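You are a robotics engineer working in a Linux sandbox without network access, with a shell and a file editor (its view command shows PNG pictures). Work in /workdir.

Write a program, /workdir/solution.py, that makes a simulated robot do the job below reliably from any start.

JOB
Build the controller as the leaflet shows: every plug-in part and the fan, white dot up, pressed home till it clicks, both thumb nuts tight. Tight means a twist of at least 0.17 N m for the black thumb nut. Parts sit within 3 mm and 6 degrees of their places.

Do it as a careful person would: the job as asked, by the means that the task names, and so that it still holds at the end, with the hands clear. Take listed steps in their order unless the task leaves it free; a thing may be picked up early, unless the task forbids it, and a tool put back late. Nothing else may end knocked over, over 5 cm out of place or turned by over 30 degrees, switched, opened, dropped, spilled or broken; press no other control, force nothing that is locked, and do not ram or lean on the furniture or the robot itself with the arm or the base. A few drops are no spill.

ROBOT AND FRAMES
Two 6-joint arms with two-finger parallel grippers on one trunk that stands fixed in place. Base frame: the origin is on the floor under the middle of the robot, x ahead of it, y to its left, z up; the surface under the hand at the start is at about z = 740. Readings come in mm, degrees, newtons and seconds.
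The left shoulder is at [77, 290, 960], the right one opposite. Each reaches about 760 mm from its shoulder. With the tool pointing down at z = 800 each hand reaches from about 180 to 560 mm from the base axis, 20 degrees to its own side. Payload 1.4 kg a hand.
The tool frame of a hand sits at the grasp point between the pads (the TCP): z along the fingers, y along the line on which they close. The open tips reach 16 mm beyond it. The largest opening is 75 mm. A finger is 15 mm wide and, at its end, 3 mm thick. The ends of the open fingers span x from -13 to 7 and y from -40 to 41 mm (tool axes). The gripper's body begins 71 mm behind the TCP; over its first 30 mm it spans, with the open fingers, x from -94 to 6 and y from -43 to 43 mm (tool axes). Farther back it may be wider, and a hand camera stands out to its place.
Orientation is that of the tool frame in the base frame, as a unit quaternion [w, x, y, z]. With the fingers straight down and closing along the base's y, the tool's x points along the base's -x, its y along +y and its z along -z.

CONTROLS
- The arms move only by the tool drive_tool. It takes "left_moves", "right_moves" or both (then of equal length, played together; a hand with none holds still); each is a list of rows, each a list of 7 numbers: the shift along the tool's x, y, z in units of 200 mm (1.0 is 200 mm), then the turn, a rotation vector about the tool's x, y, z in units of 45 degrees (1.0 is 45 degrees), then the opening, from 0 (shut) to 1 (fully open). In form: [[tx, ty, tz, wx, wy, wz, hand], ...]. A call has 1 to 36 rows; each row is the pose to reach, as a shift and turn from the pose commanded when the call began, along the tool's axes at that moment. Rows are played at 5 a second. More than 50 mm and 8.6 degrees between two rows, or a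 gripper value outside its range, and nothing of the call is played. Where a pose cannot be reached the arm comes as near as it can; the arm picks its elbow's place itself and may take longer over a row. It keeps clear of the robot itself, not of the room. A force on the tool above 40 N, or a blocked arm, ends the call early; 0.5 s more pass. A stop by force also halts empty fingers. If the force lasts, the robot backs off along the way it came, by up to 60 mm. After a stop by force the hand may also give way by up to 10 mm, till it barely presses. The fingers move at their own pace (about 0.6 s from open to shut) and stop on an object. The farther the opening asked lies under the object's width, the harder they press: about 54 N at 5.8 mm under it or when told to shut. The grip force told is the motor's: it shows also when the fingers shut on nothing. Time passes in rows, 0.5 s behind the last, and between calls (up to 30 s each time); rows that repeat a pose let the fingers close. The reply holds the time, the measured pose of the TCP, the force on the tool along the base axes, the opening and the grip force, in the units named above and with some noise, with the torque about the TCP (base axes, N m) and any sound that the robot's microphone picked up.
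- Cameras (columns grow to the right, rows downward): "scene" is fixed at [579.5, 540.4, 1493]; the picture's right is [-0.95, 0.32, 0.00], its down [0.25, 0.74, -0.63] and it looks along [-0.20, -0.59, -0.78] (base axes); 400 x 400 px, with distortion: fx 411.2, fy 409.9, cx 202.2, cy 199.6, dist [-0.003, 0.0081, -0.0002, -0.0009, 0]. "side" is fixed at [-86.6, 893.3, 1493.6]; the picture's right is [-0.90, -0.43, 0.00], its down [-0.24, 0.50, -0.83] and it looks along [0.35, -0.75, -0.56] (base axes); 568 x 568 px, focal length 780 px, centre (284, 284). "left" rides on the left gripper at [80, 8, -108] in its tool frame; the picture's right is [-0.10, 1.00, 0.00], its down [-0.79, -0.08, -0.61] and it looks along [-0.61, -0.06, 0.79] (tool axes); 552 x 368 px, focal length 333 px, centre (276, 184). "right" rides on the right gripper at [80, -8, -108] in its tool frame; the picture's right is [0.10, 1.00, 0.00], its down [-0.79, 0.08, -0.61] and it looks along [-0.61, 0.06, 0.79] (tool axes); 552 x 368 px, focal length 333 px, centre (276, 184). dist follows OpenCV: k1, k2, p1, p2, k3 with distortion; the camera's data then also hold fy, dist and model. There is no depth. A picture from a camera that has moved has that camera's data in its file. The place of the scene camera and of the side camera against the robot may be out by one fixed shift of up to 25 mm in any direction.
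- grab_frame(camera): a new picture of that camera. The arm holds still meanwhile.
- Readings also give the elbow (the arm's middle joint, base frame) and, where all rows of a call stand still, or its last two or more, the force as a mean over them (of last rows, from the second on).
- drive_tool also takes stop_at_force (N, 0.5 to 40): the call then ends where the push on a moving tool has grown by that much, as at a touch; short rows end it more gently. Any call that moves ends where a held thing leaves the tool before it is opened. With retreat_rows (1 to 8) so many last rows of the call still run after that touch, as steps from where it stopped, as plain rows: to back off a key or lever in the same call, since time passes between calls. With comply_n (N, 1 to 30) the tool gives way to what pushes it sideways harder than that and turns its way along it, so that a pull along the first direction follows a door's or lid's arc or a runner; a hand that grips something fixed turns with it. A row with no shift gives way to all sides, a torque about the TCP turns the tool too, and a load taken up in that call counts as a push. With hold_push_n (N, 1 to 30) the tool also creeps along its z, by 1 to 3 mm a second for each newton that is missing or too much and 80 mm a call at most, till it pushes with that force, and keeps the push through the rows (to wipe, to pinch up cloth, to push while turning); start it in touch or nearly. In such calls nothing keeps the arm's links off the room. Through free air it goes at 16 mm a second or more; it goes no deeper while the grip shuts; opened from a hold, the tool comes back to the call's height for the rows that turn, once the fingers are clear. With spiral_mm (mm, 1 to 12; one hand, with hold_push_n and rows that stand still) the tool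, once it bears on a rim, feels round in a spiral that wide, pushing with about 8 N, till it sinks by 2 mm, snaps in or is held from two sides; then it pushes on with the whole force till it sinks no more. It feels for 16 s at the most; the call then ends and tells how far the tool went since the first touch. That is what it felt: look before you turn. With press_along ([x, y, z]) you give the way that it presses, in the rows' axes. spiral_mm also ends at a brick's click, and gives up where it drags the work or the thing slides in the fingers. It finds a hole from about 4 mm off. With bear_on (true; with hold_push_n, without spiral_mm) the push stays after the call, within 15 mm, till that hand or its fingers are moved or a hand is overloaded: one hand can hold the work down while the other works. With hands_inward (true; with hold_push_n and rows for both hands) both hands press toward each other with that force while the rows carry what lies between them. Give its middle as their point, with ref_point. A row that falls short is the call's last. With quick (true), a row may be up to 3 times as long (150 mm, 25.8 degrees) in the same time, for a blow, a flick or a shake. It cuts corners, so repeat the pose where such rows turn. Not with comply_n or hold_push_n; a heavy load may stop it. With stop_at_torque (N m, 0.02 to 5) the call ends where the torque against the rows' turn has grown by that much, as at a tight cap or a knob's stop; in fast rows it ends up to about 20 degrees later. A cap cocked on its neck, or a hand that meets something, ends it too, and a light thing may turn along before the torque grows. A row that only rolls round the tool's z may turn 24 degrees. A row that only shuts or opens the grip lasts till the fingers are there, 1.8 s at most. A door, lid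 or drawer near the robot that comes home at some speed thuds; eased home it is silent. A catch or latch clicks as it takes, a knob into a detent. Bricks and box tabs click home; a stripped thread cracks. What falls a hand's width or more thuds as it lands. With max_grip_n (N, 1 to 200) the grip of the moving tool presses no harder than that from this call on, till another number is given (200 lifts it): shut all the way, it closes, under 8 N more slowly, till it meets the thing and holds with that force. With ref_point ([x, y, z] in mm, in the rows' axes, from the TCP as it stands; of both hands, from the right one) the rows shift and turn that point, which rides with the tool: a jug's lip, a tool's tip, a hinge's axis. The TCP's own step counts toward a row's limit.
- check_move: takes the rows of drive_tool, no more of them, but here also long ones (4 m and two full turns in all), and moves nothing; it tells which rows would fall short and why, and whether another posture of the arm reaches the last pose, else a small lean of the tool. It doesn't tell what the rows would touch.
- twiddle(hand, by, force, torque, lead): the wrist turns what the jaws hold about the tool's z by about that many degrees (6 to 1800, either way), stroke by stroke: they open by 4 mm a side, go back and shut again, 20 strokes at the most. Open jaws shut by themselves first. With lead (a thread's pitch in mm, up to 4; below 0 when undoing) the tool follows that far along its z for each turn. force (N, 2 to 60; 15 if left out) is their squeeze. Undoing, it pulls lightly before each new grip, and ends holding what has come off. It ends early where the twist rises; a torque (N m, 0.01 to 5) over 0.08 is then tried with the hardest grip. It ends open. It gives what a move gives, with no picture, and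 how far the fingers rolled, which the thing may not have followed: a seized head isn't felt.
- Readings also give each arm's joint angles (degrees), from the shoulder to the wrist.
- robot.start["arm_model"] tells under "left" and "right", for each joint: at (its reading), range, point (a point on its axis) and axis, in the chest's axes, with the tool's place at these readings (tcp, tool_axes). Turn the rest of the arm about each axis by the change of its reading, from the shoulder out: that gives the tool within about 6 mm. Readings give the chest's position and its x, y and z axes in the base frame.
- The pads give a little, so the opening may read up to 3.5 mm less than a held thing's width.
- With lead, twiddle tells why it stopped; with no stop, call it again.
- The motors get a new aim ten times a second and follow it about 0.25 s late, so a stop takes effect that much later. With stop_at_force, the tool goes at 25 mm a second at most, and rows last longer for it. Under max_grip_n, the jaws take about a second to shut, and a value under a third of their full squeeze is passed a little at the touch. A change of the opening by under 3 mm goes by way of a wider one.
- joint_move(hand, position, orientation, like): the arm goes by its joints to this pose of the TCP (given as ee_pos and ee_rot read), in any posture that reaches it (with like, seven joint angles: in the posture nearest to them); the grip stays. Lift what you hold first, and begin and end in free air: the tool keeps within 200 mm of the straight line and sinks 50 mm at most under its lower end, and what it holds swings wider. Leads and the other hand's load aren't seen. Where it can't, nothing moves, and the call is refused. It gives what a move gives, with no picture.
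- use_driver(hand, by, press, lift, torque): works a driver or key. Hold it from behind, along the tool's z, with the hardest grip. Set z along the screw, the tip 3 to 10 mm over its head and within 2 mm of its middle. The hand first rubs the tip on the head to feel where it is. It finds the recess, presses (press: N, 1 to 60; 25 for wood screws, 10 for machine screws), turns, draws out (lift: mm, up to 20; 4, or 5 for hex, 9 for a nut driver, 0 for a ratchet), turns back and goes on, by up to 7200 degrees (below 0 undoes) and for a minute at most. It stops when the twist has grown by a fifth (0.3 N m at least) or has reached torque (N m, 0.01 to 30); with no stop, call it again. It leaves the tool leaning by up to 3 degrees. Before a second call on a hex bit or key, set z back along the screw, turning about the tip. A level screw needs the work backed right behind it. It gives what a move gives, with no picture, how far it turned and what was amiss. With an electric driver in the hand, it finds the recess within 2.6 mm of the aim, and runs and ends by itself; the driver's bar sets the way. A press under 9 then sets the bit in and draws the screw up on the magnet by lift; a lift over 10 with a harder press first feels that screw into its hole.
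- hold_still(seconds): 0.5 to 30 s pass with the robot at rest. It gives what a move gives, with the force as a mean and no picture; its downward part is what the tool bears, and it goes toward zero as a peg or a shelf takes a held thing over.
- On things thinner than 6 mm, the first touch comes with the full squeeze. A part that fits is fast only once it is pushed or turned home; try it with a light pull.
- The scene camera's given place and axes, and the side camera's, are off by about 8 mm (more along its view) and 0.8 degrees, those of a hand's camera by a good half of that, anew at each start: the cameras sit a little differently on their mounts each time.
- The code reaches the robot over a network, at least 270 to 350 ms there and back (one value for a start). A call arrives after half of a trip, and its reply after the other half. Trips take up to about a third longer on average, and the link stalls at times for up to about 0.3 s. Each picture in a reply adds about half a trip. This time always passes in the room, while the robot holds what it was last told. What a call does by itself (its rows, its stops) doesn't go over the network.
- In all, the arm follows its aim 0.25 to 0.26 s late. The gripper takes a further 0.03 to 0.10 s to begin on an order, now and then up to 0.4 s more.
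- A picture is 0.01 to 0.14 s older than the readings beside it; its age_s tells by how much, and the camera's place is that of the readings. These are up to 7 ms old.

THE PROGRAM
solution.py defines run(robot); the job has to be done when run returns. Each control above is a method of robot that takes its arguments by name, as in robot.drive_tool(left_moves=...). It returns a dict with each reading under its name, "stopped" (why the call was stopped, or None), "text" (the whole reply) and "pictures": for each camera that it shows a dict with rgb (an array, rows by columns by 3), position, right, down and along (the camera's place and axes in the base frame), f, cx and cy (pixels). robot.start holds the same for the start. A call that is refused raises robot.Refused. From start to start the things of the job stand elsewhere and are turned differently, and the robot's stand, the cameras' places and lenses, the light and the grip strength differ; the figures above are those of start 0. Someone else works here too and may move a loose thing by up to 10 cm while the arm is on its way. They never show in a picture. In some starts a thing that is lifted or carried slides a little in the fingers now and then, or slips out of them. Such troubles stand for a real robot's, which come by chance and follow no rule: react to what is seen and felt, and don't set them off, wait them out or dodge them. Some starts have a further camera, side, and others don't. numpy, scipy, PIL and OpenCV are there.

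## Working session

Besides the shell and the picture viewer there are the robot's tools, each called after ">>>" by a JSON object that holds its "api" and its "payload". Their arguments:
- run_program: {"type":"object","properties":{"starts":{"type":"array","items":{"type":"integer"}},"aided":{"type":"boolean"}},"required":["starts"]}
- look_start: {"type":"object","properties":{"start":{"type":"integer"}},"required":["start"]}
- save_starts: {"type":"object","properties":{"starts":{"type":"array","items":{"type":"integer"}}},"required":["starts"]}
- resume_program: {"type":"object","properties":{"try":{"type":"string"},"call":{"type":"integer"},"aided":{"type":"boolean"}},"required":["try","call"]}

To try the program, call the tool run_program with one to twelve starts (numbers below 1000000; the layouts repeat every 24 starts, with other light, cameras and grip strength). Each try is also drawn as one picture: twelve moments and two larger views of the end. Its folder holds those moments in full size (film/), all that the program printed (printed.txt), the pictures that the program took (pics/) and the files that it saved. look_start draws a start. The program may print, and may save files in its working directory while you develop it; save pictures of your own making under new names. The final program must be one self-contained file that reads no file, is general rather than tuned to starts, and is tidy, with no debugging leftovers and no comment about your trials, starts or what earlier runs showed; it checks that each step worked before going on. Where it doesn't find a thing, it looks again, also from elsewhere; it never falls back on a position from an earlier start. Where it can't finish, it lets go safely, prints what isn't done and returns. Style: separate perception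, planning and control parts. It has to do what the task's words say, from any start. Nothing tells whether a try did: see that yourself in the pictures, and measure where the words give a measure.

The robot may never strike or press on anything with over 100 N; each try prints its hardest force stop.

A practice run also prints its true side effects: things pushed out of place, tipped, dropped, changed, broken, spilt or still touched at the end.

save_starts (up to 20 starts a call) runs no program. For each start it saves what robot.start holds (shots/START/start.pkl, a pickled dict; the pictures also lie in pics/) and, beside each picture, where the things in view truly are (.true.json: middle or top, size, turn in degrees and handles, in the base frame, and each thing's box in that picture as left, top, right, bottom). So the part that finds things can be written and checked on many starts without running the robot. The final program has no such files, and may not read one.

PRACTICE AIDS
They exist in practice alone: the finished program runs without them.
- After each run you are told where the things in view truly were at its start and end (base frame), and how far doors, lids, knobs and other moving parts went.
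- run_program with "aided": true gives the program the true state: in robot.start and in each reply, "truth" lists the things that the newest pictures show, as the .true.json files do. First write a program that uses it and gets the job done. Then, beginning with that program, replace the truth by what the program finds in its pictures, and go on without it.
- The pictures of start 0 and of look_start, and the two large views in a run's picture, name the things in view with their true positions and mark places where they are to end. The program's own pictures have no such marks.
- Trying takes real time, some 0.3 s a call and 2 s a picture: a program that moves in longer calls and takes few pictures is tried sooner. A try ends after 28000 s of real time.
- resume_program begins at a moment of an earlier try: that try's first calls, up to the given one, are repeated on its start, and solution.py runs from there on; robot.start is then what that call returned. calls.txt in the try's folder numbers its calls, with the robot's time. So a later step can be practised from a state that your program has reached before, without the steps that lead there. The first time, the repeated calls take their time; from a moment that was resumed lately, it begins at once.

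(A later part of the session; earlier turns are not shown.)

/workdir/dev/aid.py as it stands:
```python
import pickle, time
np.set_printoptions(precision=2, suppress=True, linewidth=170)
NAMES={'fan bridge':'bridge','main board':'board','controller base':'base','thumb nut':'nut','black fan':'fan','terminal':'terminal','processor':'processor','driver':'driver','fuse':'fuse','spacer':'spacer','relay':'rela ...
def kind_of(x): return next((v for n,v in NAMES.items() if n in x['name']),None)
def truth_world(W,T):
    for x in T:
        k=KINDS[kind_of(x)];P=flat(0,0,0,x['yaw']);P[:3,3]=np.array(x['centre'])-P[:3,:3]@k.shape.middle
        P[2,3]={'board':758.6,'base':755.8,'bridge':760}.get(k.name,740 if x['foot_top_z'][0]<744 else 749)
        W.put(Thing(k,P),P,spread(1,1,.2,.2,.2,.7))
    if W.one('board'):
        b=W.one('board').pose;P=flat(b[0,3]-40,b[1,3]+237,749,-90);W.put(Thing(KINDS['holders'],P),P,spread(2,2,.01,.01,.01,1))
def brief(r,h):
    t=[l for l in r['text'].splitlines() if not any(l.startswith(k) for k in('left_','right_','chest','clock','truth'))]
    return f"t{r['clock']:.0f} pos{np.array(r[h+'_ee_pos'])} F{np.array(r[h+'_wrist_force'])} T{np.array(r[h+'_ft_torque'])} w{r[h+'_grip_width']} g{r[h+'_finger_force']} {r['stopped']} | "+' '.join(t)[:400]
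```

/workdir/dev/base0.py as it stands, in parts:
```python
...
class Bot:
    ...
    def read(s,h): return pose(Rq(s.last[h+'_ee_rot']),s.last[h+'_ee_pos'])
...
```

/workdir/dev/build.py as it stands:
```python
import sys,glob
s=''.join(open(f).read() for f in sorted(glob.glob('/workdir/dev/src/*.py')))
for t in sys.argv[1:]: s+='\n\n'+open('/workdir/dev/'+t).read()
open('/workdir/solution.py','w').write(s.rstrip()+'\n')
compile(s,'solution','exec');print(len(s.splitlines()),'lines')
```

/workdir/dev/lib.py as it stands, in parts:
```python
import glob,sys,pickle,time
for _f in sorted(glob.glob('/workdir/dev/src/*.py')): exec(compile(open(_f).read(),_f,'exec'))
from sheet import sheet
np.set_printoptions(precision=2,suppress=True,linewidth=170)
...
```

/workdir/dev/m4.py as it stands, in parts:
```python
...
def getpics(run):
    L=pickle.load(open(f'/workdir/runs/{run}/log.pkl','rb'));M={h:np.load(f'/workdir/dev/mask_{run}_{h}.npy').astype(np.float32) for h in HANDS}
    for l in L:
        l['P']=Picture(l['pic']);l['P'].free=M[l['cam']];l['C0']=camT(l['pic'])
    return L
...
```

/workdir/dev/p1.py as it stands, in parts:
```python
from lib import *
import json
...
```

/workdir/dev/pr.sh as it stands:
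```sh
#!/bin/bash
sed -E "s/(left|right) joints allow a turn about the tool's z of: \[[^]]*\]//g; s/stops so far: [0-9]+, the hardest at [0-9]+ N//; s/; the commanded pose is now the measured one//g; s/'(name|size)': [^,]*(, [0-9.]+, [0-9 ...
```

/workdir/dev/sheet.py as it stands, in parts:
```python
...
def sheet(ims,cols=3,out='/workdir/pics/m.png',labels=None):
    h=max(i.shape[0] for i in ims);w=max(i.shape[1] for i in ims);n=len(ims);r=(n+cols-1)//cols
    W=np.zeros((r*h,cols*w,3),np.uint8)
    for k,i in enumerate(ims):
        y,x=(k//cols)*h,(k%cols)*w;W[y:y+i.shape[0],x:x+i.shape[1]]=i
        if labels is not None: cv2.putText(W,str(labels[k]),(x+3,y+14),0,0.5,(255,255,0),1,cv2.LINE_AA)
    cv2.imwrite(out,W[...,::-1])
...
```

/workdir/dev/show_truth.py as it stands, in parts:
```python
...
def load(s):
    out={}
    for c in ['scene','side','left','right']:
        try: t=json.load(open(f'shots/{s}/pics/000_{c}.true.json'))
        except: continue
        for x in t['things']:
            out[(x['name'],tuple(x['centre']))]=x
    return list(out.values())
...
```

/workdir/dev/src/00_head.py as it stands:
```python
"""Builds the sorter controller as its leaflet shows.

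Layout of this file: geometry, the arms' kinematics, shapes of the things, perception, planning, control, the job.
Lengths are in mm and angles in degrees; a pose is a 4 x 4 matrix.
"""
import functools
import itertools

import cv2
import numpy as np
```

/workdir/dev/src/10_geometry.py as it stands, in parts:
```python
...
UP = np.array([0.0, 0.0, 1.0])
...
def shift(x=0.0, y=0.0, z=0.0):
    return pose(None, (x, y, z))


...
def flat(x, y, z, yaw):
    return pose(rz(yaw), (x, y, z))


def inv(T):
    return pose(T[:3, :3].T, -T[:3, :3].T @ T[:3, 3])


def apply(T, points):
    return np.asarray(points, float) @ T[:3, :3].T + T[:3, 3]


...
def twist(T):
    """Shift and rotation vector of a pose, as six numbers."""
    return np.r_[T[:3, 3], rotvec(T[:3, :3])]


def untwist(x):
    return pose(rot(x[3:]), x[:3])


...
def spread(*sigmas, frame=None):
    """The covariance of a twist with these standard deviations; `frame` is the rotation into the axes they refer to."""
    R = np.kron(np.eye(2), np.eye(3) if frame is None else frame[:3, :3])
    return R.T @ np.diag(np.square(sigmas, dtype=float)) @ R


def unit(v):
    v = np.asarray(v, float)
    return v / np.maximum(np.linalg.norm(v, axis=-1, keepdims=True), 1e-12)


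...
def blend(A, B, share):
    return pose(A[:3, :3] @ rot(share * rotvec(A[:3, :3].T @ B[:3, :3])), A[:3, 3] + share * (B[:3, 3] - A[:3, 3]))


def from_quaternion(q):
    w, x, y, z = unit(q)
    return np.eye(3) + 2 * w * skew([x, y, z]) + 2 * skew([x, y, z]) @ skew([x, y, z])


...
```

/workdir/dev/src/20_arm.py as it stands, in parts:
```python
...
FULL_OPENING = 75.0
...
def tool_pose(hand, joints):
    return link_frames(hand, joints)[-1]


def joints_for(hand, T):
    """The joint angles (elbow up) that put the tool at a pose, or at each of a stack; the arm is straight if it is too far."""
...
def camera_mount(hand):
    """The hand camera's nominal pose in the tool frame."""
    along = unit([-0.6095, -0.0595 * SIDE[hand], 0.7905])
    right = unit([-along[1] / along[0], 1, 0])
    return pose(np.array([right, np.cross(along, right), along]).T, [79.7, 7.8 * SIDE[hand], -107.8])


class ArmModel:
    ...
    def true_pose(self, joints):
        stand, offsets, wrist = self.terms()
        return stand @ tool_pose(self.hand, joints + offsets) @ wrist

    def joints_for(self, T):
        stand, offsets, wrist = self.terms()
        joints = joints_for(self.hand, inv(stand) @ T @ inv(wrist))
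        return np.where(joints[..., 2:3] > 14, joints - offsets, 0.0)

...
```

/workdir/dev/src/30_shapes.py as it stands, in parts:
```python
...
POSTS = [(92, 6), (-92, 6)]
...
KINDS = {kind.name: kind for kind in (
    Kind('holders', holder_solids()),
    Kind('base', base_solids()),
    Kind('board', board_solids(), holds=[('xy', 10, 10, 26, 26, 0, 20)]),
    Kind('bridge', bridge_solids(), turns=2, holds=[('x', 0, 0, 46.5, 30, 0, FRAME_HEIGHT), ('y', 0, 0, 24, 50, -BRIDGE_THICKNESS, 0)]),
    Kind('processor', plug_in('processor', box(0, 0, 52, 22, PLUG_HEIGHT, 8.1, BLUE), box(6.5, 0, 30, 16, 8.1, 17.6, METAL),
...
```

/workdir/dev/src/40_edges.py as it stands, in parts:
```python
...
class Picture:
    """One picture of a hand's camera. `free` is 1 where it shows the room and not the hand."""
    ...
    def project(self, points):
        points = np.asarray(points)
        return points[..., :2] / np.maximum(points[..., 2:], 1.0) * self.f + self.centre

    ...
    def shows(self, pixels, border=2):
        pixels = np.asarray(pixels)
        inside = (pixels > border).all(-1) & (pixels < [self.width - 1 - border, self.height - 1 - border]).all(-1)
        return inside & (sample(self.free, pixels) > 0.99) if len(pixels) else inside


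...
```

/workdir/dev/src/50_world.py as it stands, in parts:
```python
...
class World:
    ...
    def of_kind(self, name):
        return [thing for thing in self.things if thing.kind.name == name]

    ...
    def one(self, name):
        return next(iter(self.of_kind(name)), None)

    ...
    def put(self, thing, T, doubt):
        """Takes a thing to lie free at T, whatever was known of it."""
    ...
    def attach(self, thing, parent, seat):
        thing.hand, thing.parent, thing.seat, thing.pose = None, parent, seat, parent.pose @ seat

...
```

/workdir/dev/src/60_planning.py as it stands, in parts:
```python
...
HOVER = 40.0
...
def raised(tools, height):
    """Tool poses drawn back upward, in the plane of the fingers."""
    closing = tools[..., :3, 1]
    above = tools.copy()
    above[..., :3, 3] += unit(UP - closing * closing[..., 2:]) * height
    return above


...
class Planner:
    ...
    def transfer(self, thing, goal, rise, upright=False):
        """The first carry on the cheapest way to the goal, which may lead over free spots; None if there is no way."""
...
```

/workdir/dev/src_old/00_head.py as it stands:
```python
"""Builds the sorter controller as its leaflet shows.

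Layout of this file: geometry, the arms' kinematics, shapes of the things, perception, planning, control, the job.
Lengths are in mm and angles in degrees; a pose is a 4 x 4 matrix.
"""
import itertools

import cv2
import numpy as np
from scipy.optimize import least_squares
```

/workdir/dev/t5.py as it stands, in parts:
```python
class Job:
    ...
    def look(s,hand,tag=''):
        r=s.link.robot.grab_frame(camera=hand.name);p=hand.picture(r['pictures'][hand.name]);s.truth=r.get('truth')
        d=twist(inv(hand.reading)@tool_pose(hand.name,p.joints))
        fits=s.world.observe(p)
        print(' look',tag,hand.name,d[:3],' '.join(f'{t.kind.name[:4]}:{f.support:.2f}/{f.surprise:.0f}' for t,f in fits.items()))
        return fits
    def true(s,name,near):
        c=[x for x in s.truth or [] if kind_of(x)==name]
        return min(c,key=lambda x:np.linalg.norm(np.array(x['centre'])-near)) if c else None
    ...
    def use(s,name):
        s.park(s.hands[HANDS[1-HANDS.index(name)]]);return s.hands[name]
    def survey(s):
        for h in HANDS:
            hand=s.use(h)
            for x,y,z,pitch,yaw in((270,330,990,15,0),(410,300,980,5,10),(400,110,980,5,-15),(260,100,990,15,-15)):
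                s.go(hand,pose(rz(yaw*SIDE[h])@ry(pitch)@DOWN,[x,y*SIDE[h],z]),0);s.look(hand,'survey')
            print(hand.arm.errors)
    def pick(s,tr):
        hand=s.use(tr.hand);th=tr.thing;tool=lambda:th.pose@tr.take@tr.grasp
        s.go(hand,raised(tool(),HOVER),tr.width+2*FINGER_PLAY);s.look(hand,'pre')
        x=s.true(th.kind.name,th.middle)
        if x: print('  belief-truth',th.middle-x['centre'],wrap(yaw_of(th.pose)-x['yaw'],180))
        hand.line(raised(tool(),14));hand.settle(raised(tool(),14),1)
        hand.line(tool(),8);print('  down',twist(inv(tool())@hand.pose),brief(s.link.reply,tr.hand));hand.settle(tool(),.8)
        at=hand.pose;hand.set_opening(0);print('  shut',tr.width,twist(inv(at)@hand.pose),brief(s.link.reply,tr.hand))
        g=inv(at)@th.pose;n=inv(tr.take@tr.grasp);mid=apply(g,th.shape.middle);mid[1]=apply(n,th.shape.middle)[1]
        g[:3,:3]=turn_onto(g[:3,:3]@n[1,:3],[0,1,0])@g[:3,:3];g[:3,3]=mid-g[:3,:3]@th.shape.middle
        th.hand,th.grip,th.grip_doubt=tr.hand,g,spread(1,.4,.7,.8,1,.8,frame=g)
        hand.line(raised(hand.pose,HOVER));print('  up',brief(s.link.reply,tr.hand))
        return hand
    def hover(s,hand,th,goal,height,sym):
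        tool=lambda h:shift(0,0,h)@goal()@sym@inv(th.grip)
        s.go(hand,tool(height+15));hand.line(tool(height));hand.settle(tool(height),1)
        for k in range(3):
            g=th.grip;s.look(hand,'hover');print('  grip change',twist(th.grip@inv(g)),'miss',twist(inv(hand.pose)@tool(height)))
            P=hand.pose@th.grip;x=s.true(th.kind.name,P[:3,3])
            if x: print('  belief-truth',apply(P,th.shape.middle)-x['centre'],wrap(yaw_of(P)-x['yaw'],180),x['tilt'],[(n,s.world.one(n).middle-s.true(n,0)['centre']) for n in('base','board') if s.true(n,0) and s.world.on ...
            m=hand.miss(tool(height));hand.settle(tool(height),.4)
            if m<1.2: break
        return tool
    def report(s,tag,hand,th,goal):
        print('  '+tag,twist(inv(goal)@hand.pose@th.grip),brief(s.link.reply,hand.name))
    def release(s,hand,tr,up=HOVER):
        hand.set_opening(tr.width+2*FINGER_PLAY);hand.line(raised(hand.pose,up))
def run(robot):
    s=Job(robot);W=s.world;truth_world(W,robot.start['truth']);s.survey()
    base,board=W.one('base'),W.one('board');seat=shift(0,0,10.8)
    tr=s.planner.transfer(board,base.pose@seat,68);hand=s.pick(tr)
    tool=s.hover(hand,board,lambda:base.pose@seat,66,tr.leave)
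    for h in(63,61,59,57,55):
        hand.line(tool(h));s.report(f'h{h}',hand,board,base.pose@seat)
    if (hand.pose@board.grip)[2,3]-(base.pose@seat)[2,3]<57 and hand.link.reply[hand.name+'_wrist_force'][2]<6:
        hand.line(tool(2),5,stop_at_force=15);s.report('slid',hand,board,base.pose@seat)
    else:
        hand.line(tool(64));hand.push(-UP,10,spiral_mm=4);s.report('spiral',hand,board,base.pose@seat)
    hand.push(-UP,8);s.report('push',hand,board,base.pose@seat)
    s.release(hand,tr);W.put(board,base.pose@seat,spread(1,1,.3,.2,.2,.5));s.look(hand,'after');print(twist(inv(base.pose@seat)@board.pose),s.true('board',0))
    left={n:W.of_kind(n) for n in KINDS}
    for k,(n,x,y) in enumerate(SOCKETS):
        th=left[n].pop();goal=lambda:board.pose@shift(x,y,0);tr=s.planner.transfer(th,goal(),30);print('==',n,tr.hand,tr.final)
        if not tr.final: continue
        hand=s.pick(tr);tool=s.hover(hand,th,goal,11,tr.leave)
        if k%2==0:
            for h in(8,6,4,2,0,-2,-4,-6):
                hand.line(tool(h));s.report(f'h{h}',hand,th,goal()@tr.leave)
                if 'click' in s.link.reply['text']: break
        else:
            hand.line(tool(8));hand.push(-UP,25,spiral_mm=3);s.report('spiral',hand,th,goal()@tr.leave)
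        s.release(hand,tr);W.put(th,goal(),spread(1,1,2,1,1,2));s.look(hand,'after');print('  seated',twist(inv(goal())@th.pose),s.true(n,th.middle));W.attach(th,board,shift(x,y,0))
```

```bash
cd /workdir; dev/pr.sh 009_start0 | tail -n +106 | grep -E "==|spiral|h-?[0-9] |seated|shut|GO" | cut -c1-300; python3 -c "
import pickle
st=pickle.load(open('shots/0/start.pkl','rb'));print([j['range'] for j in st['arm_model']['left']['joints']] if 'joints' in st['arm_model']['left'] else st['arm_model']['left'])"
rm -f pics/m.png; cat > dev/v1.py <<'E'
from m8 import *
L=getpics('006_start3');cal=pickle.load(open('dev/cal0.pkl','rb'));ims=[]
O=flat(361,-23,755.8,-90)
for l in L:
    C=tool_pose(l['cam'],l['q'][l['cam']]+cal['006_start3',l['cam']][:6])@camera_mount(l['cam'])@untwist(cal['006_start3',l['cam']][6:])
    for x,y in POSTS:
        p=apply(inv(C)@O,[[x,y,55],[x,y,70]]);u=l['P'].project(p)
        if l['P'].shows(u,30).all() and p[0,2]>0:
            ims.append((np.linalg.norm(u[1]-u[0]),cv2.resize(cv2.getRectSubPix(l['pic']['rgb'],(80,80),tuple(u[0])),(320,320),interpolation=cv2.INTER_CUBIC)))
ims.sort(key=lambda a:-a[0]);sheet([i[1] for i in ims[:5]],5)
E
sed -i 's/^from sheet import sheet/from sheet import sheet\nfrom scipy.optimize import least_squares/' dev/lib.py; sed 's#/dev/src/#/dev/src_old/#' dev/lib.py > dev/lib_old.py; sed -i 's/from lib import/from lib_old import/' dev/m*.py; sed -i 's/^import numpy as np$/import numpy as np/' dev/src_old/00_head.py; python3 dev/v1.py
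```

```text
== driver left True
 shut 13.7 [0.19 0.09 0.26 0.01 0. 0.11] t239 pos[516.1 210.6 776. ] F[ 0.7 -0.8 0. ] T[0. 0.01 0.04] w12.8 g54.0 None 
 spiral [ 0.11 1.89 -0.67 -0.49 0.11 -0.44] t266 pos[371.4 -84.4 797.8] F[-1.9 2.7 1.2] T[ 0. -0.05 0.01] w12.8 g53.6 stopped in row 5 (left hand): it sank and bears again, or is held from two sides | the left tool went since the first touch: [-0.7, 0.3, -5.0] heard: snap stopped in row 5 (left hand
 seated [-0.04 0.07 0.54 -0.06 -0.08 -0.13] {'centre': [377.0, -88.0, 778.0], 'yaw': 88.0, 'tilt': 0, 'foot_top_z': [768.0, 787.0]}
== fuse right True
 shut 19.0 [-0.07 -0.09 -0.08 -0. 0. 0. ] t292 pos[370.5 138.4 781.3] F[-0.2 -0.3 -0.5] T[-0.05 0.02 0. ] w17.8 g54.3 None 
GO 96.8577139344829 t296 pos[414.1 -92.8 896.7] F[-1.1 -1.1 -1.3] T[ 0. -0.03 0.01] w17.8 g54.0 None | right hand out of reach, approached as far as the arm can: row 12 (row 12: joint 6 at its end (1 is at the shoulder); short by 5.0 mm and 2.0 degrees) 
 h8 [ 41.97 2.68 87.99 -7.03 5.8 -27.22] t315 pos[406. -88.6 882.5] F[0.7 0.3 0.3] T[ 0. 0. -0.02] w17.8 g54.1 None | right hand out of reach, approached as far as the arm can: row 1 (row 1: joint 6 at its end (1 is at the shoulder); short by 18.0 mm and 6.0 degrees) 
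 h6 [ 42.37 2.48 87.78 -7.03 5.8 -27.22] t316 pos[406.2 -88.2 882.3] F[0.3 1.5 0.2] T[ 0.02 -0.01 0.01] w17.8 g54.3 None | right hand out of reach, approached as far as the arm can: row 1 (row 1: joint 6 at its end (1 is at the shoulder); short by 18.0 mm and 6.0 degrees) 
 h4 [ 41.95 3.16 86.09 -7.04 5.8 -27.22] t318 pos[405.5 -88.6 880.6] F[ 0.3 1.5 -0.6] T[ 0. -0.02 -0.01] w17.8 g54.2 None | right hand out of reach, approached as far as the arm can: row 1 (row 1: joint 6 at its end (1 is at the shoulder); short by 18.0 mm and 6.0 degrees) 
 h2 [ 42.35 2.87 85.88 -7.04 5.8 -27.22] t319 pos[405.8 -88.2 880.4] F[-0.3 0.3 0.2] T[0.01 0.01 0. ] w17.8 g54.1 None | right hand out of reach, approached as far as the arm can: row 1 (row 1: joint 6 at its end (1 is at the shoulder); short by 18.0 mm and 6.0 degrees) 
 h0 [ 42.52 3.66 84.38 -7.04 5.78 -27.12] t320 pos[405. -88. 878.9] F[1.9 0.9 0.5] T[-0.01 -0.01 0. ] w17.8 g54.1 None | right hand out of reach, approached as far as the arm can: row 1 (row 1: joint 6 at its end (1 is at the shoulder); short by 19.0 mm and 6.0 degrees) 
 h-2 [ 43.3 4.34 83.57 -7.05 5.76 -26.98] t321 pos[404.3 -87.2 878.1] F[ 0.6 -0.5 -0.2] T[0.02 0.02 0.02] w17.8 g53.7 None | right hand out of reach, approached as far as the arm can: row 1 (row 1: joint 6 at its end (1 is at the shoulder); short by 19.0 mm and 6.0 degrees) 
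 h-4 [ 42.55 4.25 82.59 -7.05 5.86 -26.85] t322 pos[404.4 -87.9 877.1] F[-1.7 -0.4 0.2] T[ 0.01 -0.01 0.02] w17.8 g54.0 None | right hand out of reach, approached as far as the arm can: row 1 (row 1: joint 6 at its end (1 is at the shoulder); short by 19.0 mm and 6.0 degrees) 
 h-6 [ 43.84 4.1 82.88 -7.17 5.84 -26.74] t323 pos[404.5 -86.6 877.4] F[ 0.5 -0.6 1.2] T[0.01 0.02 0.02] w17.8 g53.5 None | right hand out of reach, approached as far as the arm can: row 1 (row 1: joint 6 at its end (1 is at the shoulder); short by 19.0 mm and 6.0 degrees) 
 seated [ 0. 0.01 -0.01 0. -0. 0. ] {'centre': [408.0, -75.0, 777.0], 'yaw': -173.0, 'tilt': 90, 'foot_top_z': [767.0, 786.0]}
== relay right True
 shut 15.5 [-0.15 1.11 -0.3 0.25 -0.02 -0.18] t343 pos[350.3 70.6 778.2] F[ 0.3 -0.2 -0.1] T[0.03 0. 0. ] w14.5 g54.4 None 
 spiral [0.69 0.94 0.28 0.28 0.14 0.19] t370 pos[ 443.2 -127.4 794.3] F[0.4 0.1 4.1] T[-0.09 -0.01 0.01] w14.4 g53.7 stopped in row 5 (right hand): it sank and bears again, or is held from two sides | the right tool went since the first touch: [0.0, 0.3, -4.5] heard: snap stopped in row 5 (right han
 seated [-0.03 -0.3 0.48 -0.25 -0.05 -0.25] {'centre': [444.0, -135.0, 779.0], 'yaw': 89.0, 'tilt': 1, 'foot_top_z': [768.0, 790.0]}
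== terminal left True
 shut 12.3 [-0.67 0.07 -1.05 -0.21 -0.14 0.03] t394 pos[437.5 207.8 775.5] F[ 0.3 -1.3 0.7] T[-0.01 0. 0. ] w11.9 g53.8 None 
GO 413.07355749616084 t397 pos[439.8 207.6 816.1] F[0.5 1.1 0.1] T[0.04 0. 0. ] w0.0 g41.6 stopped in row 1 (left hand): the held thing left the tool | stopped in row 1 (left hand): the held thing left the tool
 h8 [-47.75 9.46 9.85 -0.35 -1.39 -21.36] t420 pos[380.4 -79.5 806.8] F[-1. 1.9 1. ] T[ 0.03 -0.03 -0.02] w0.0 g42.0 None | left hand out of reach, approached as far as the arm can: row 1 (row 1: joint 4, 6 at its end (1 is at the shoulder); short by 12.0 mm and 5.0 degrees) 
 h6 [-47.58 9.45 9.84 -0.35 -1.55 -21.36] t421 pos[380.4 -79.6 806.8] F[-2.2 0.8 1.8] T[ 0. -0.03 0.01] w0.0 g41.5 None | left hand out of reach, approached as far as the arm can: row 1 (row 1: joint 4, 6 at its end (1 is at the shoulder); short by 12.0 mm and 5.0 degrees) 
 h4 [-47.58 9.45 9.84 -0.35 -1.55 -21.36] t422 pos[380.4 -79.6 806.8] F[-1.9 1.9 1.8] T[0.03 0. 0.02] w0.0 g41.9 None | left hand out of reach, approached as far as the arm can: row 1 (row 1: joint 4, 6 at its end (1 is at the shoulder); short by 12.0 mm and 5.0 degrees) 
 h2 [-47.61 9.42 9.72 -0.96 -1.89 -21.08] t423 pos[380.7 -79.5 806.8] F[-1.7 1.7 2. ] T[-0.02 -0.02 -0.02] w0.0 g41.1 None | left hand out of reach, approached as far as the arm can: row 1 (row 1: joint 4, 6 at its end (1 is at the shoulder); short by 13.0 mm and 5.0 degrees) 
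 h0 [-47.51 9.52 9.72 -0.96 -1.89 -21.08] t424 pos[380.8 -79.6 806.8] F[-2.1 0.8 1.2] T[ 0.04 -0.01 0.02] w0.0 g41.8 None | left hand out of reach, approached as far as the arm can: row 1 (row 1: joint 4, 6 at its end (1 is at the shoulder); short by 13.0 mm and 5.0 degrees) 
 h-2 [-47.51 9.52 9.72 -0.96 -1.89 -21.08] t425 pos[380.8 -79.6 806.8] F[-2.4 1.6 1.2] T[-0.04 0. -0.01] w0.0 g41.9 None | left hand out of reach, approached as far as the arm can: row 1 (row 1: joint 4, 6 at its end (1 is at the shoulder); short by 12.0 mm and 5.0 degrees) 
 h-4 [-47.41 9.52 9.72 -0.96 -1.89 -21.08] t426 pos[380.8 -79.7 806.8] F[-0.9 0.9 2.5] T[-0.03 0.02 -0.02] w0.0 g42.1 None | left hand out of reach, approached as far as the arm can: row 1 (row 1: joint 4, 6 at its end (1 is at the shoulder); short by 13.0 mm and 5.0 degrees) 
 h-6 [-47.22 9.64 9.56 -1.23 -2.23 -20.69] t428 pos[381.1 -79.8 806.7] F[-1.7 1.5 3.6] T[-0.01 0.01 0. ] w0.0 g41.4 None | left hand out of reach, approached as far as the arm can: row 1 (row 1: joint 4, 6 at its end (1 is at the shoulder); short by 13.0 mm and 5.0 degrees) 
 seated [ 6.79 -4.06 -1.5 0.09 0.09 -0.1 ] {'centre': [304.0, -67.0, 751.0], 'yaw': -30.0, 'tilt': 0, 'foot_top_z': [740.0, 761.0]}
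== terminal right True
 shut 12.3 [0.49 0.06 0.42 0.02 0.1 0.36] t445 pos[300.3 -60.2 767.7] F[ 0.2 -0.8 -0.5] T[-0.03 0.01 0.01] w11.9 g53.8 None 
 spiral [-1.25 0.73 -0.91 0.9 0.49 -0.15] t470 pos[ 369.5 -159.3 791.1] F[0.3 2.9 4.7] T[ 0.01 -0.05 0. ] w11.9 g53.9 stopped in row 5 (right hand): it sank and bears again, or is held from two sides | the right tool went since the first touch: [0.3, 0.9, -5.6] heard: snap stopped in row 5 (right ha
 seated [ 0.33 -0.18 -0.61 0.02 0.09 -0.06] {'centre': [372.0, -163.0, 779.0], 'yaw': 89.0, 'tilt': 0, 'foot_top_z': [768.0, 789.0]}
{'at': [29.75, 13.45, 0.0, 92.59, 73.83, 89.71, 29.41], 'range': [[-148.0, 173.0], [-88.0, 118.0], [0.0, 0.0], [2.0, 175.0], [-88.0, 88.0], [2.0, 178.0], [-118.0, 118.0]], 'point': [[60.0, 300.0, -40.9], [77.4, 290.1, 0.0], [77.4, 290.1, 0.0], [130.7, 259.6, 256.8], [349.5, 134.5, 246.7], [383.9, 114.9, 172.8], [349.6, 134.3, 137.4]], 'axis': [[0.0, 0.0, -1.0], [0.4962, 0.8682, 0.0], [0.0, 0.0, 0.0], [0.4962, 0.8682, 0.0], [0.4962, 0.8682, 0.0], [0.8682, -0.4962, 0.0023], [0.0005, 0.0056, 1.0]], 'slides': [False, False, False, False, False, False, False], 'tcp': [305.6, 133.8, 6.5], 'tool_axes': [[-1.0, 0.006, 0.0005], [0.006, 1.0, -0.0056], [-0.0005, -0.0056, -1.0]]}
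```

View /workdir/pics/m.png

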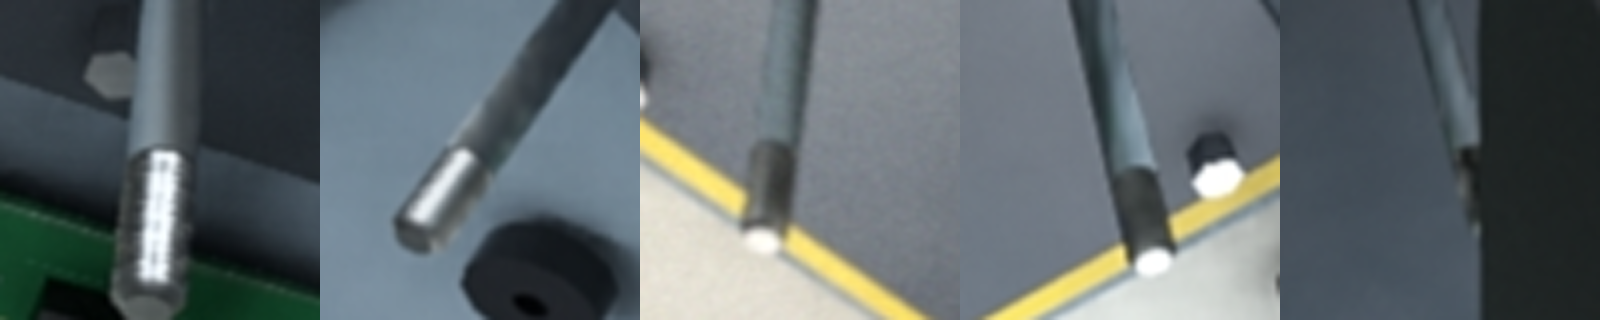

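```bash
cd /workdir/dev; cat > src/70_control.py <<'E'
# ======================================================================================================================
# Control
# ======================================================================================================================

class Link:
    """Passes calls to the robot and keeps its latest readings."""

    def __init__(self, robot):
        self.robot, self.reply = robot, robot.start

    def call(self, name, **arguments):
        self.reply = getattr(self.robot, name)(**arguments)
        return self.reply


class Hand:
    """Moves one hand to true poses, by way of its arm's model. `aim` is the pose that the robot was last told."""

    def __init__(self, link, world, name):
        self.link, self.world, self.name, self.arm = link, world, name, world.arms[name]
        self.opening, self.aim = FULL_OPENING, self.reading
        self.reported_mount = camera_mount(name)

    @property
    def reading(self):
        return pose(from_quaternion(self.link.reply[self.name + '_ee_rot']), self.link.reply[self.name + '_ee_pos'])

    @property
    def joints(self):
        return joints_for(self.name, self.reading)

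    @property
    def pose(self):
        return self.arm.true_pose(self.joints)

    @property
    def width(self):
        return float(self.link.reply[self.name + '_grip_width'])

    def reading_at(self, T):
        """What the robot reads when the tool is truly at T."""
        joints = self.arm.joints_for(T)
        return tool_pose(self.name, joints) if joints.any() else self.reading @ inv(self.pose) @ T

    def play(self, aims, **options):
        """Drives through poses as the robot reads them; True if nothing stopped it."""
        for first in range(0, len(aims), 36):
            some, backward = aims[first:first + 36], inv(self.aim)
            rows = [[*(twist(backward @ T) / ([200] * 3 + [45] * 3)).tolist(), self.opening / FULL_OPENING] for T in some]
            reply = self.link.call('drive_tool', **{self.name + '_moves': rows}, **options)
            on_track = not reply['stopped'] and 'hold_push_n' not in options and 'out of reach' not in reply['text']
            self.aim = some[-1] if on_track else self.reading
            if reply['stopped']:
                return False
        return True

    def set_opening(self, opening, **options):
        self.opening = float(np.clip(opening, 0, FULL_OPENING))
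        self.play([self.aim], **options)

    def line(self, T, step=25.0, start=None, **options):
        """Moves straight to T. Given the `start` that it was last sent to, it keeps the present trim of its aim."""
        trim = np.eye(4) if start is None else inv(self.reading_at(start)) @ self.aim
        start = self.arm.true_pose(joints_for(self.name, self.aim)) if start is None else start
        way = twist(inv(start) @ T)
        count = int(max(np.linalg.norm(way[:3]) / step, np.linalg.norm(way[3:]) / 6)) + 1
        return self.play([self.reading_at(blend(start, T, k / count)) @ trim for k in range(1, count + 1)], **options)

    def miss(self, T):
        """How far the tool is from T, in mm; a degree counts as 1.5 mm."""
        return np.linalg.norm(twist(inv(self.pose) @ T) * [1, 1, 1, 1.5, 1.5, 1.5])

    def settle(self, T, tolerance=0.8):
        """Trims the aim till the soft arm has truly come to T."""
        for _ in range(3):
            if not tolerance < self.miss(T) < 12 or not self.play([self.aim @ untwist(0.75 * twist(inv(self.reading) @ self.reading_at(T)))]):
                break
        return self.miss(T)

    def follow(self, postures):
        return self.play([tool_pose(self.name, joints) for joints in postures])

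    def picture(self, data=None):
        picture = Picture(data or self.link.robot.grab_frame(camera=self.name)['pictures'][self.name])
        picture.hand, picture.opening = self.name, self.width
        picture.joints = joints_for(self.name, picture.camera @ inv(self.reported_mount))
        return picture

    def push(self, direction, force, rows=5, **options):
        """Creeps along a direction of the room till the tool pushes with that force."""
        along = unit(twist(inv(self.reading_at(self.pose)) @ self.reading_at(shift(*5 * direction) @ self.pose))[:3])
        self.play([self.aim] * rows, hold_push_n=force, press_along=along.tolist(), **options)
        return self.link.reply


E
python3 - <<'E'
s=open('/workdir/dev/t5.py').read()
s=s[:s.index('def run(robot):')]
s=s.replace("hand=s.use(tr.hand);th=tr.thing;tool=lambda:th.pose@tr.take@tr.grasp","hand=s.use(tr.hand);th=tr.thing;s.world.put(th,th.pose@tr.take,spread(2,2,.3,.2,.2,3 if not th.kind.round else .01));tool=lambda:th.pose@tr.grasp")
s=s.replace("n=inv(tr.take@tr.grasp)","n=inv(tr.grasp)")
s=s.replace("hand.line(tool(),8);","hand.line(tool(),8,raised(tool(),14));")
s=s.replace("((270,330,990,15,0),(410,300,980,5,10),(400,110,980,5,-15),(260,100,990,15,-15))","((260,330,960,5,0),(420,300,980,-12,10),(400,110,980,-12,-15),(260,110,960,5,-15))")
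s=s.replace("hand.line(tool(height));hand.settle(tool(height),1)","hand.line(tool(height));hand.settle(tool(height),1.5)").replace("hand.settle(tool(height),.4)","hand.settle(tool(height),.6)")
open('/workdir/dev/tj.py','w').write(s)
E
cat > t6.py <<'E'
def run(robot):
    s=Job(robot);W=s.world;truth_world(W,robot.start['truth']);s.survey()
    base,board=W.one('base'),W.one('board');seat=shift(0,0,10.8)
    tr=s.planner.transfer(board,base.pose@seat,68);hand=s.pick(tr)
    tool=s.hover(hand,board,lambda:base.pose@seat,66,tr.leave)
    def sink(hand,th,goal,force=8,sp=3,end=2):
        for k in range(4):
            hand.push(-UP,force,spiral_mm=sp);s.report('spiral',hand,th,goal)
            if (hand.pose@th.grip)[2,3]-goal[2,3]<end: return True
    for off in((1.5,0,0),(0,-1.5,0),(0,0,.7),(-2.5,1,-.5),(0,0,0)):
        print('-- off',off);G=base.pose@seat;D=G@flat(off[0],off[1],0,off[2])@inv(G)
        hand.line(D@tool(66));hand.settle(D@tool(66),.6);s.report('at',hand,board,G)
        ok=sink(hand,board,G)
        if off!=(0,0,0):
            hand.line(shift(0,0,70-((hand.pose@board.grip)[2,3]-G[2,3]))@hand.pose,8);s.report('up',hand,board,G);s.look(hand,'up');print(s.true('base',0),s.true('board',0))
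    s.release(hand,tr);W.put(board,base.pose@seat,spread(1,1,.3,.2,.2,.5));s.look(hand,'after');print(twist(inv(base.pose@seat)@board.pose),s.true('board',0))
    left={n:W.of_kind(n) for n in KINDS}
    def mount(n,place,rise,height,up=False):
        th=left[n].pop();goal=lambda:base.pose@place;tr=s.planner.transfer(th,goal(),rise,up);print('==',n,tr.hand,tr.final)
        hand=s.pick(tr);tool=s.hover(hand,th,goal,height,tr.leave);return th,goal()@tr.leave,hand,tr
    def leave(th,G,hand,tr,up=HOVER):
        s.release(hand,tr,up);W.put(th,G,spread(1,1,2,1,1,2));s.look(hand,'after');print('  seated',twist(inv(G)@th.pose),s.true(th.kind.name,th.middle));W.attach(th,base,inv(base.pose)@th.pose)
    for x,y in POSTS:
        th,G,hand,tr=mount('spacer',shift(x,y,10.8),68,65);sink(hand,th,G);leave(th,G,hand,tr)
    th,G,hand,tr=mount('bridge',shift(0,6,57.8),25,21);sink(hand,th,G);leave(th,G,hand,tr)
    for k,(x,y) in enumerate(POSTS):
        th,G,hand,tr=mount('nut',shift(x,y,57.8),25,18,True)
        hand.push(-UP,5,spiral_mm=2) if k else hand.push(-UP,4,rows=10)
        s.report('on',hand,th,G)
        for j in range(8):
            r=s.link.call('twiddle',hand=hand.name,by=360 if j==0 else 1080,force=15,torque=0.3,lead=1.0);hand.aim=hand.reading;s.report('twiddle',hand,th,G)
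            hand.opening=hand.width
            if r['stopped']: break
        leave(th,G,hand,tr)
    th,G,hand,tr=mount('fan',shift(0,6,57.8),25,10);hand.push(-UP,25,spiral_mm=3);s.report('spiral',hand,th,G);leave(th,G,hand,tr)
E
python3 build.py aid.py tj.py t6.py
```

```text
1291 lines
```

>>> {"api": "run_program", "payload": {"starts": [0], "aided": true}}

```text
start 0: the program crashed; ended at 352 s after 135 calls; force stops 0; side effects: none; picture: runs/010_start0/film.png
truly, at the start (base frame, mm): grey controller base middle [411.0, -73.0, 788.0], turned -90.0 degrees; green main board middle [551.0, -105.0, 768.0], turned -90.0 degrees; white spacer middle [350.0, 204.0, 771.0], turned 10.0 degrees; white spacer middle [318.0, -196.0, 762.0], turned 159.0 degrees; grey fan bridge middle [377.0, -309.0, 761.0], turned -90.0 degrees; processor module middle [325.0, 287.0, 749.0], turned -14.0 degrees; purple driver module middle [522.0, 210.0, 759.0], turned 82.0 degrees; purple driver module middle [607.0, 195.0, 759.0], turned 104.0 degrees; purple driver module middle [473.0, 159.0, 759.0], turned 160.0 degrees; yellow relay middle [358.0, 67.0, 760.0], turned -130.0 degrees; red fuse middle [375.0, 136.0, 759.0], turned -20.0 degrees; orange terminal middle [304.0, -67.0, 751.0], turned -30.0 degrees; orange terminal middle [439.0, 202.0, 760.0], turned 117.0 degrees; black thumb nut middle [573.0, -259.0, 756.0], turned -153.0 degrees; black thumb nut middle [583.0, -364.0, 756.0], turned 148.0 degrees; black fan middle [448.0, -271.0, 759.0], turned 37.0 degrees
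truly, at the end (base frame, mm): grey controller base middle [412.0, -74.0, 788.0], turned -90.0 degrees; green main board middle [412.0, -73.0, 776.0], turned -90.0 degrees; white spacer middle [417.0, 18.0, 789.0], turned -120.0 degrees; white spacer middle [417.0, -166.0, 789.0], turned -25.0 degrees; grey fan bridge middle [377.0, -309.0, 761.0], turned -90.0 degrees; processor module middle [325.0, 287.0, 749.0], turned -14.0 degrees; purple driver module middle [522.0, 210.0, 759.0], turned 82.0 degrees; purple driver module middle [607.0, 195.0, 759.0], turned 104.0 degrees; purple driver module middle [473.0, 159.0, 759.0], turned 160.0 degrees; yellow relay middle [358.0, 67.0, 760.0], turned -130.0 degrees; red fuse middle [375.0, 136.0, 759.0], turned -20.0 degrees; orange terminal middle [304.0, -67.0, 751.0], turned -30.0 degrees; orange terminal middle [439.0, 202.0, 760.0], turned 117.0 degrees; black thumb nut middle [573.0, -259.0, 756.0], turned -153.0 degrees; black thumb nut middle [583.0, -364.0, 756.0], turned 148.0 degrees; black fan middle [448.0, -271.0, 759.0], turned 37.0 degrees
 t342 pos[419.3  23.6 812.4] F[ 0.3 -0.5  2.2] T[ 0.03 -0.02  0.  ] w12.7 g54.1 stopped in row 5 (left hand): it sank and bears again, or is held from two sides; the commanded pose is now the measured one | left joints allow a turn about the tool's z of: [80.0, -160.0] the left tool went since the first touch: [-0.1, -0.2, -46.2] stopped in row 5 (left hand): it sank and bears again, or is held from two sides; the commanded pose is now the measured one
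 look after left [-0.25 -0.11 -0.73] base:0.86/4 boar:0.89/7 spac:0.94/0 term:0.87/1
  seated [-0.56  0.04  0.07 -0.09  0.19 -0.  ] {'name': 'white spacer', 'centre': [417.0, 18.0, 789.0], 'size': [14.0, 14.0, 44.0], 'yaw': -120.0, 'tilt': 0, 'foot_top_z': [767.0, 811.0]}
== bridge right True
Traceback (most recent call last):
  File "solution.py", line 1281, in run
    th,G,hand,tr=mount('bridge',shift(0,6,57.8),25,21);sink(hand,th,G);leave(th,G,hand,tr)
                 ~~~~~^^^^^^^^^^^^^^^^^^^^^^^^^^^^^^^^
  File "solution.py", line 1276, in mount
    hand=s.pick(tr);tool=s.hover(hand,th,goal,height,tr.leave);return th,goal()@tr.leave,hand,tr
  File "solution.py", line 1230, in pick
    s.go(hand,raised(tool(),HOVER),tr.width+2*FINGER_PLAY);s.look(hand,'pre')
    ~~~~^^^^^^^^^^^^^^^^^^^^^^^^^^^^^^^^^^^^^^^^^^^^^^^^^^
  File "solution.py", line 1215, in go
    q=hand.arm.joints_for(T);ok=hand.follow(s.planner.route(hand.name,hand.joints,q,max(hand.opening,hand.width)))
                                ~~~~~~~~~~~^^^^^^^^^^^^^^^^^^^^^^^^^^^^^^^^^^^^^^^^^^^^^^^^^^^^^^^^^^^^^^^^^^^^^^^
  File "solution.py", line 1165, in follow
    return self.play([tool_pose(self.name, joints) for joints in postures])
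           ~~~~~~~~~^^^^^^^^^^^^^^^^^^^^^^^^^^^^^^^^^^^^^^^^^^^^^^^^^^^^^^^
  File "solution.py", line 1134, in play
    reply = self.link.call('drive_tool', **{self.name + '_moves': rows}, **options)
  File "solution.py", line 1096, in call
    self.reply = getattr(self.robot, name)(**arguments)
                 ~~~~~~~~~~~~~~~~~~~~~~~~~^^^^^^^^^^^^^
Refused: row 1 steps farther than a row can; nothing moved
```

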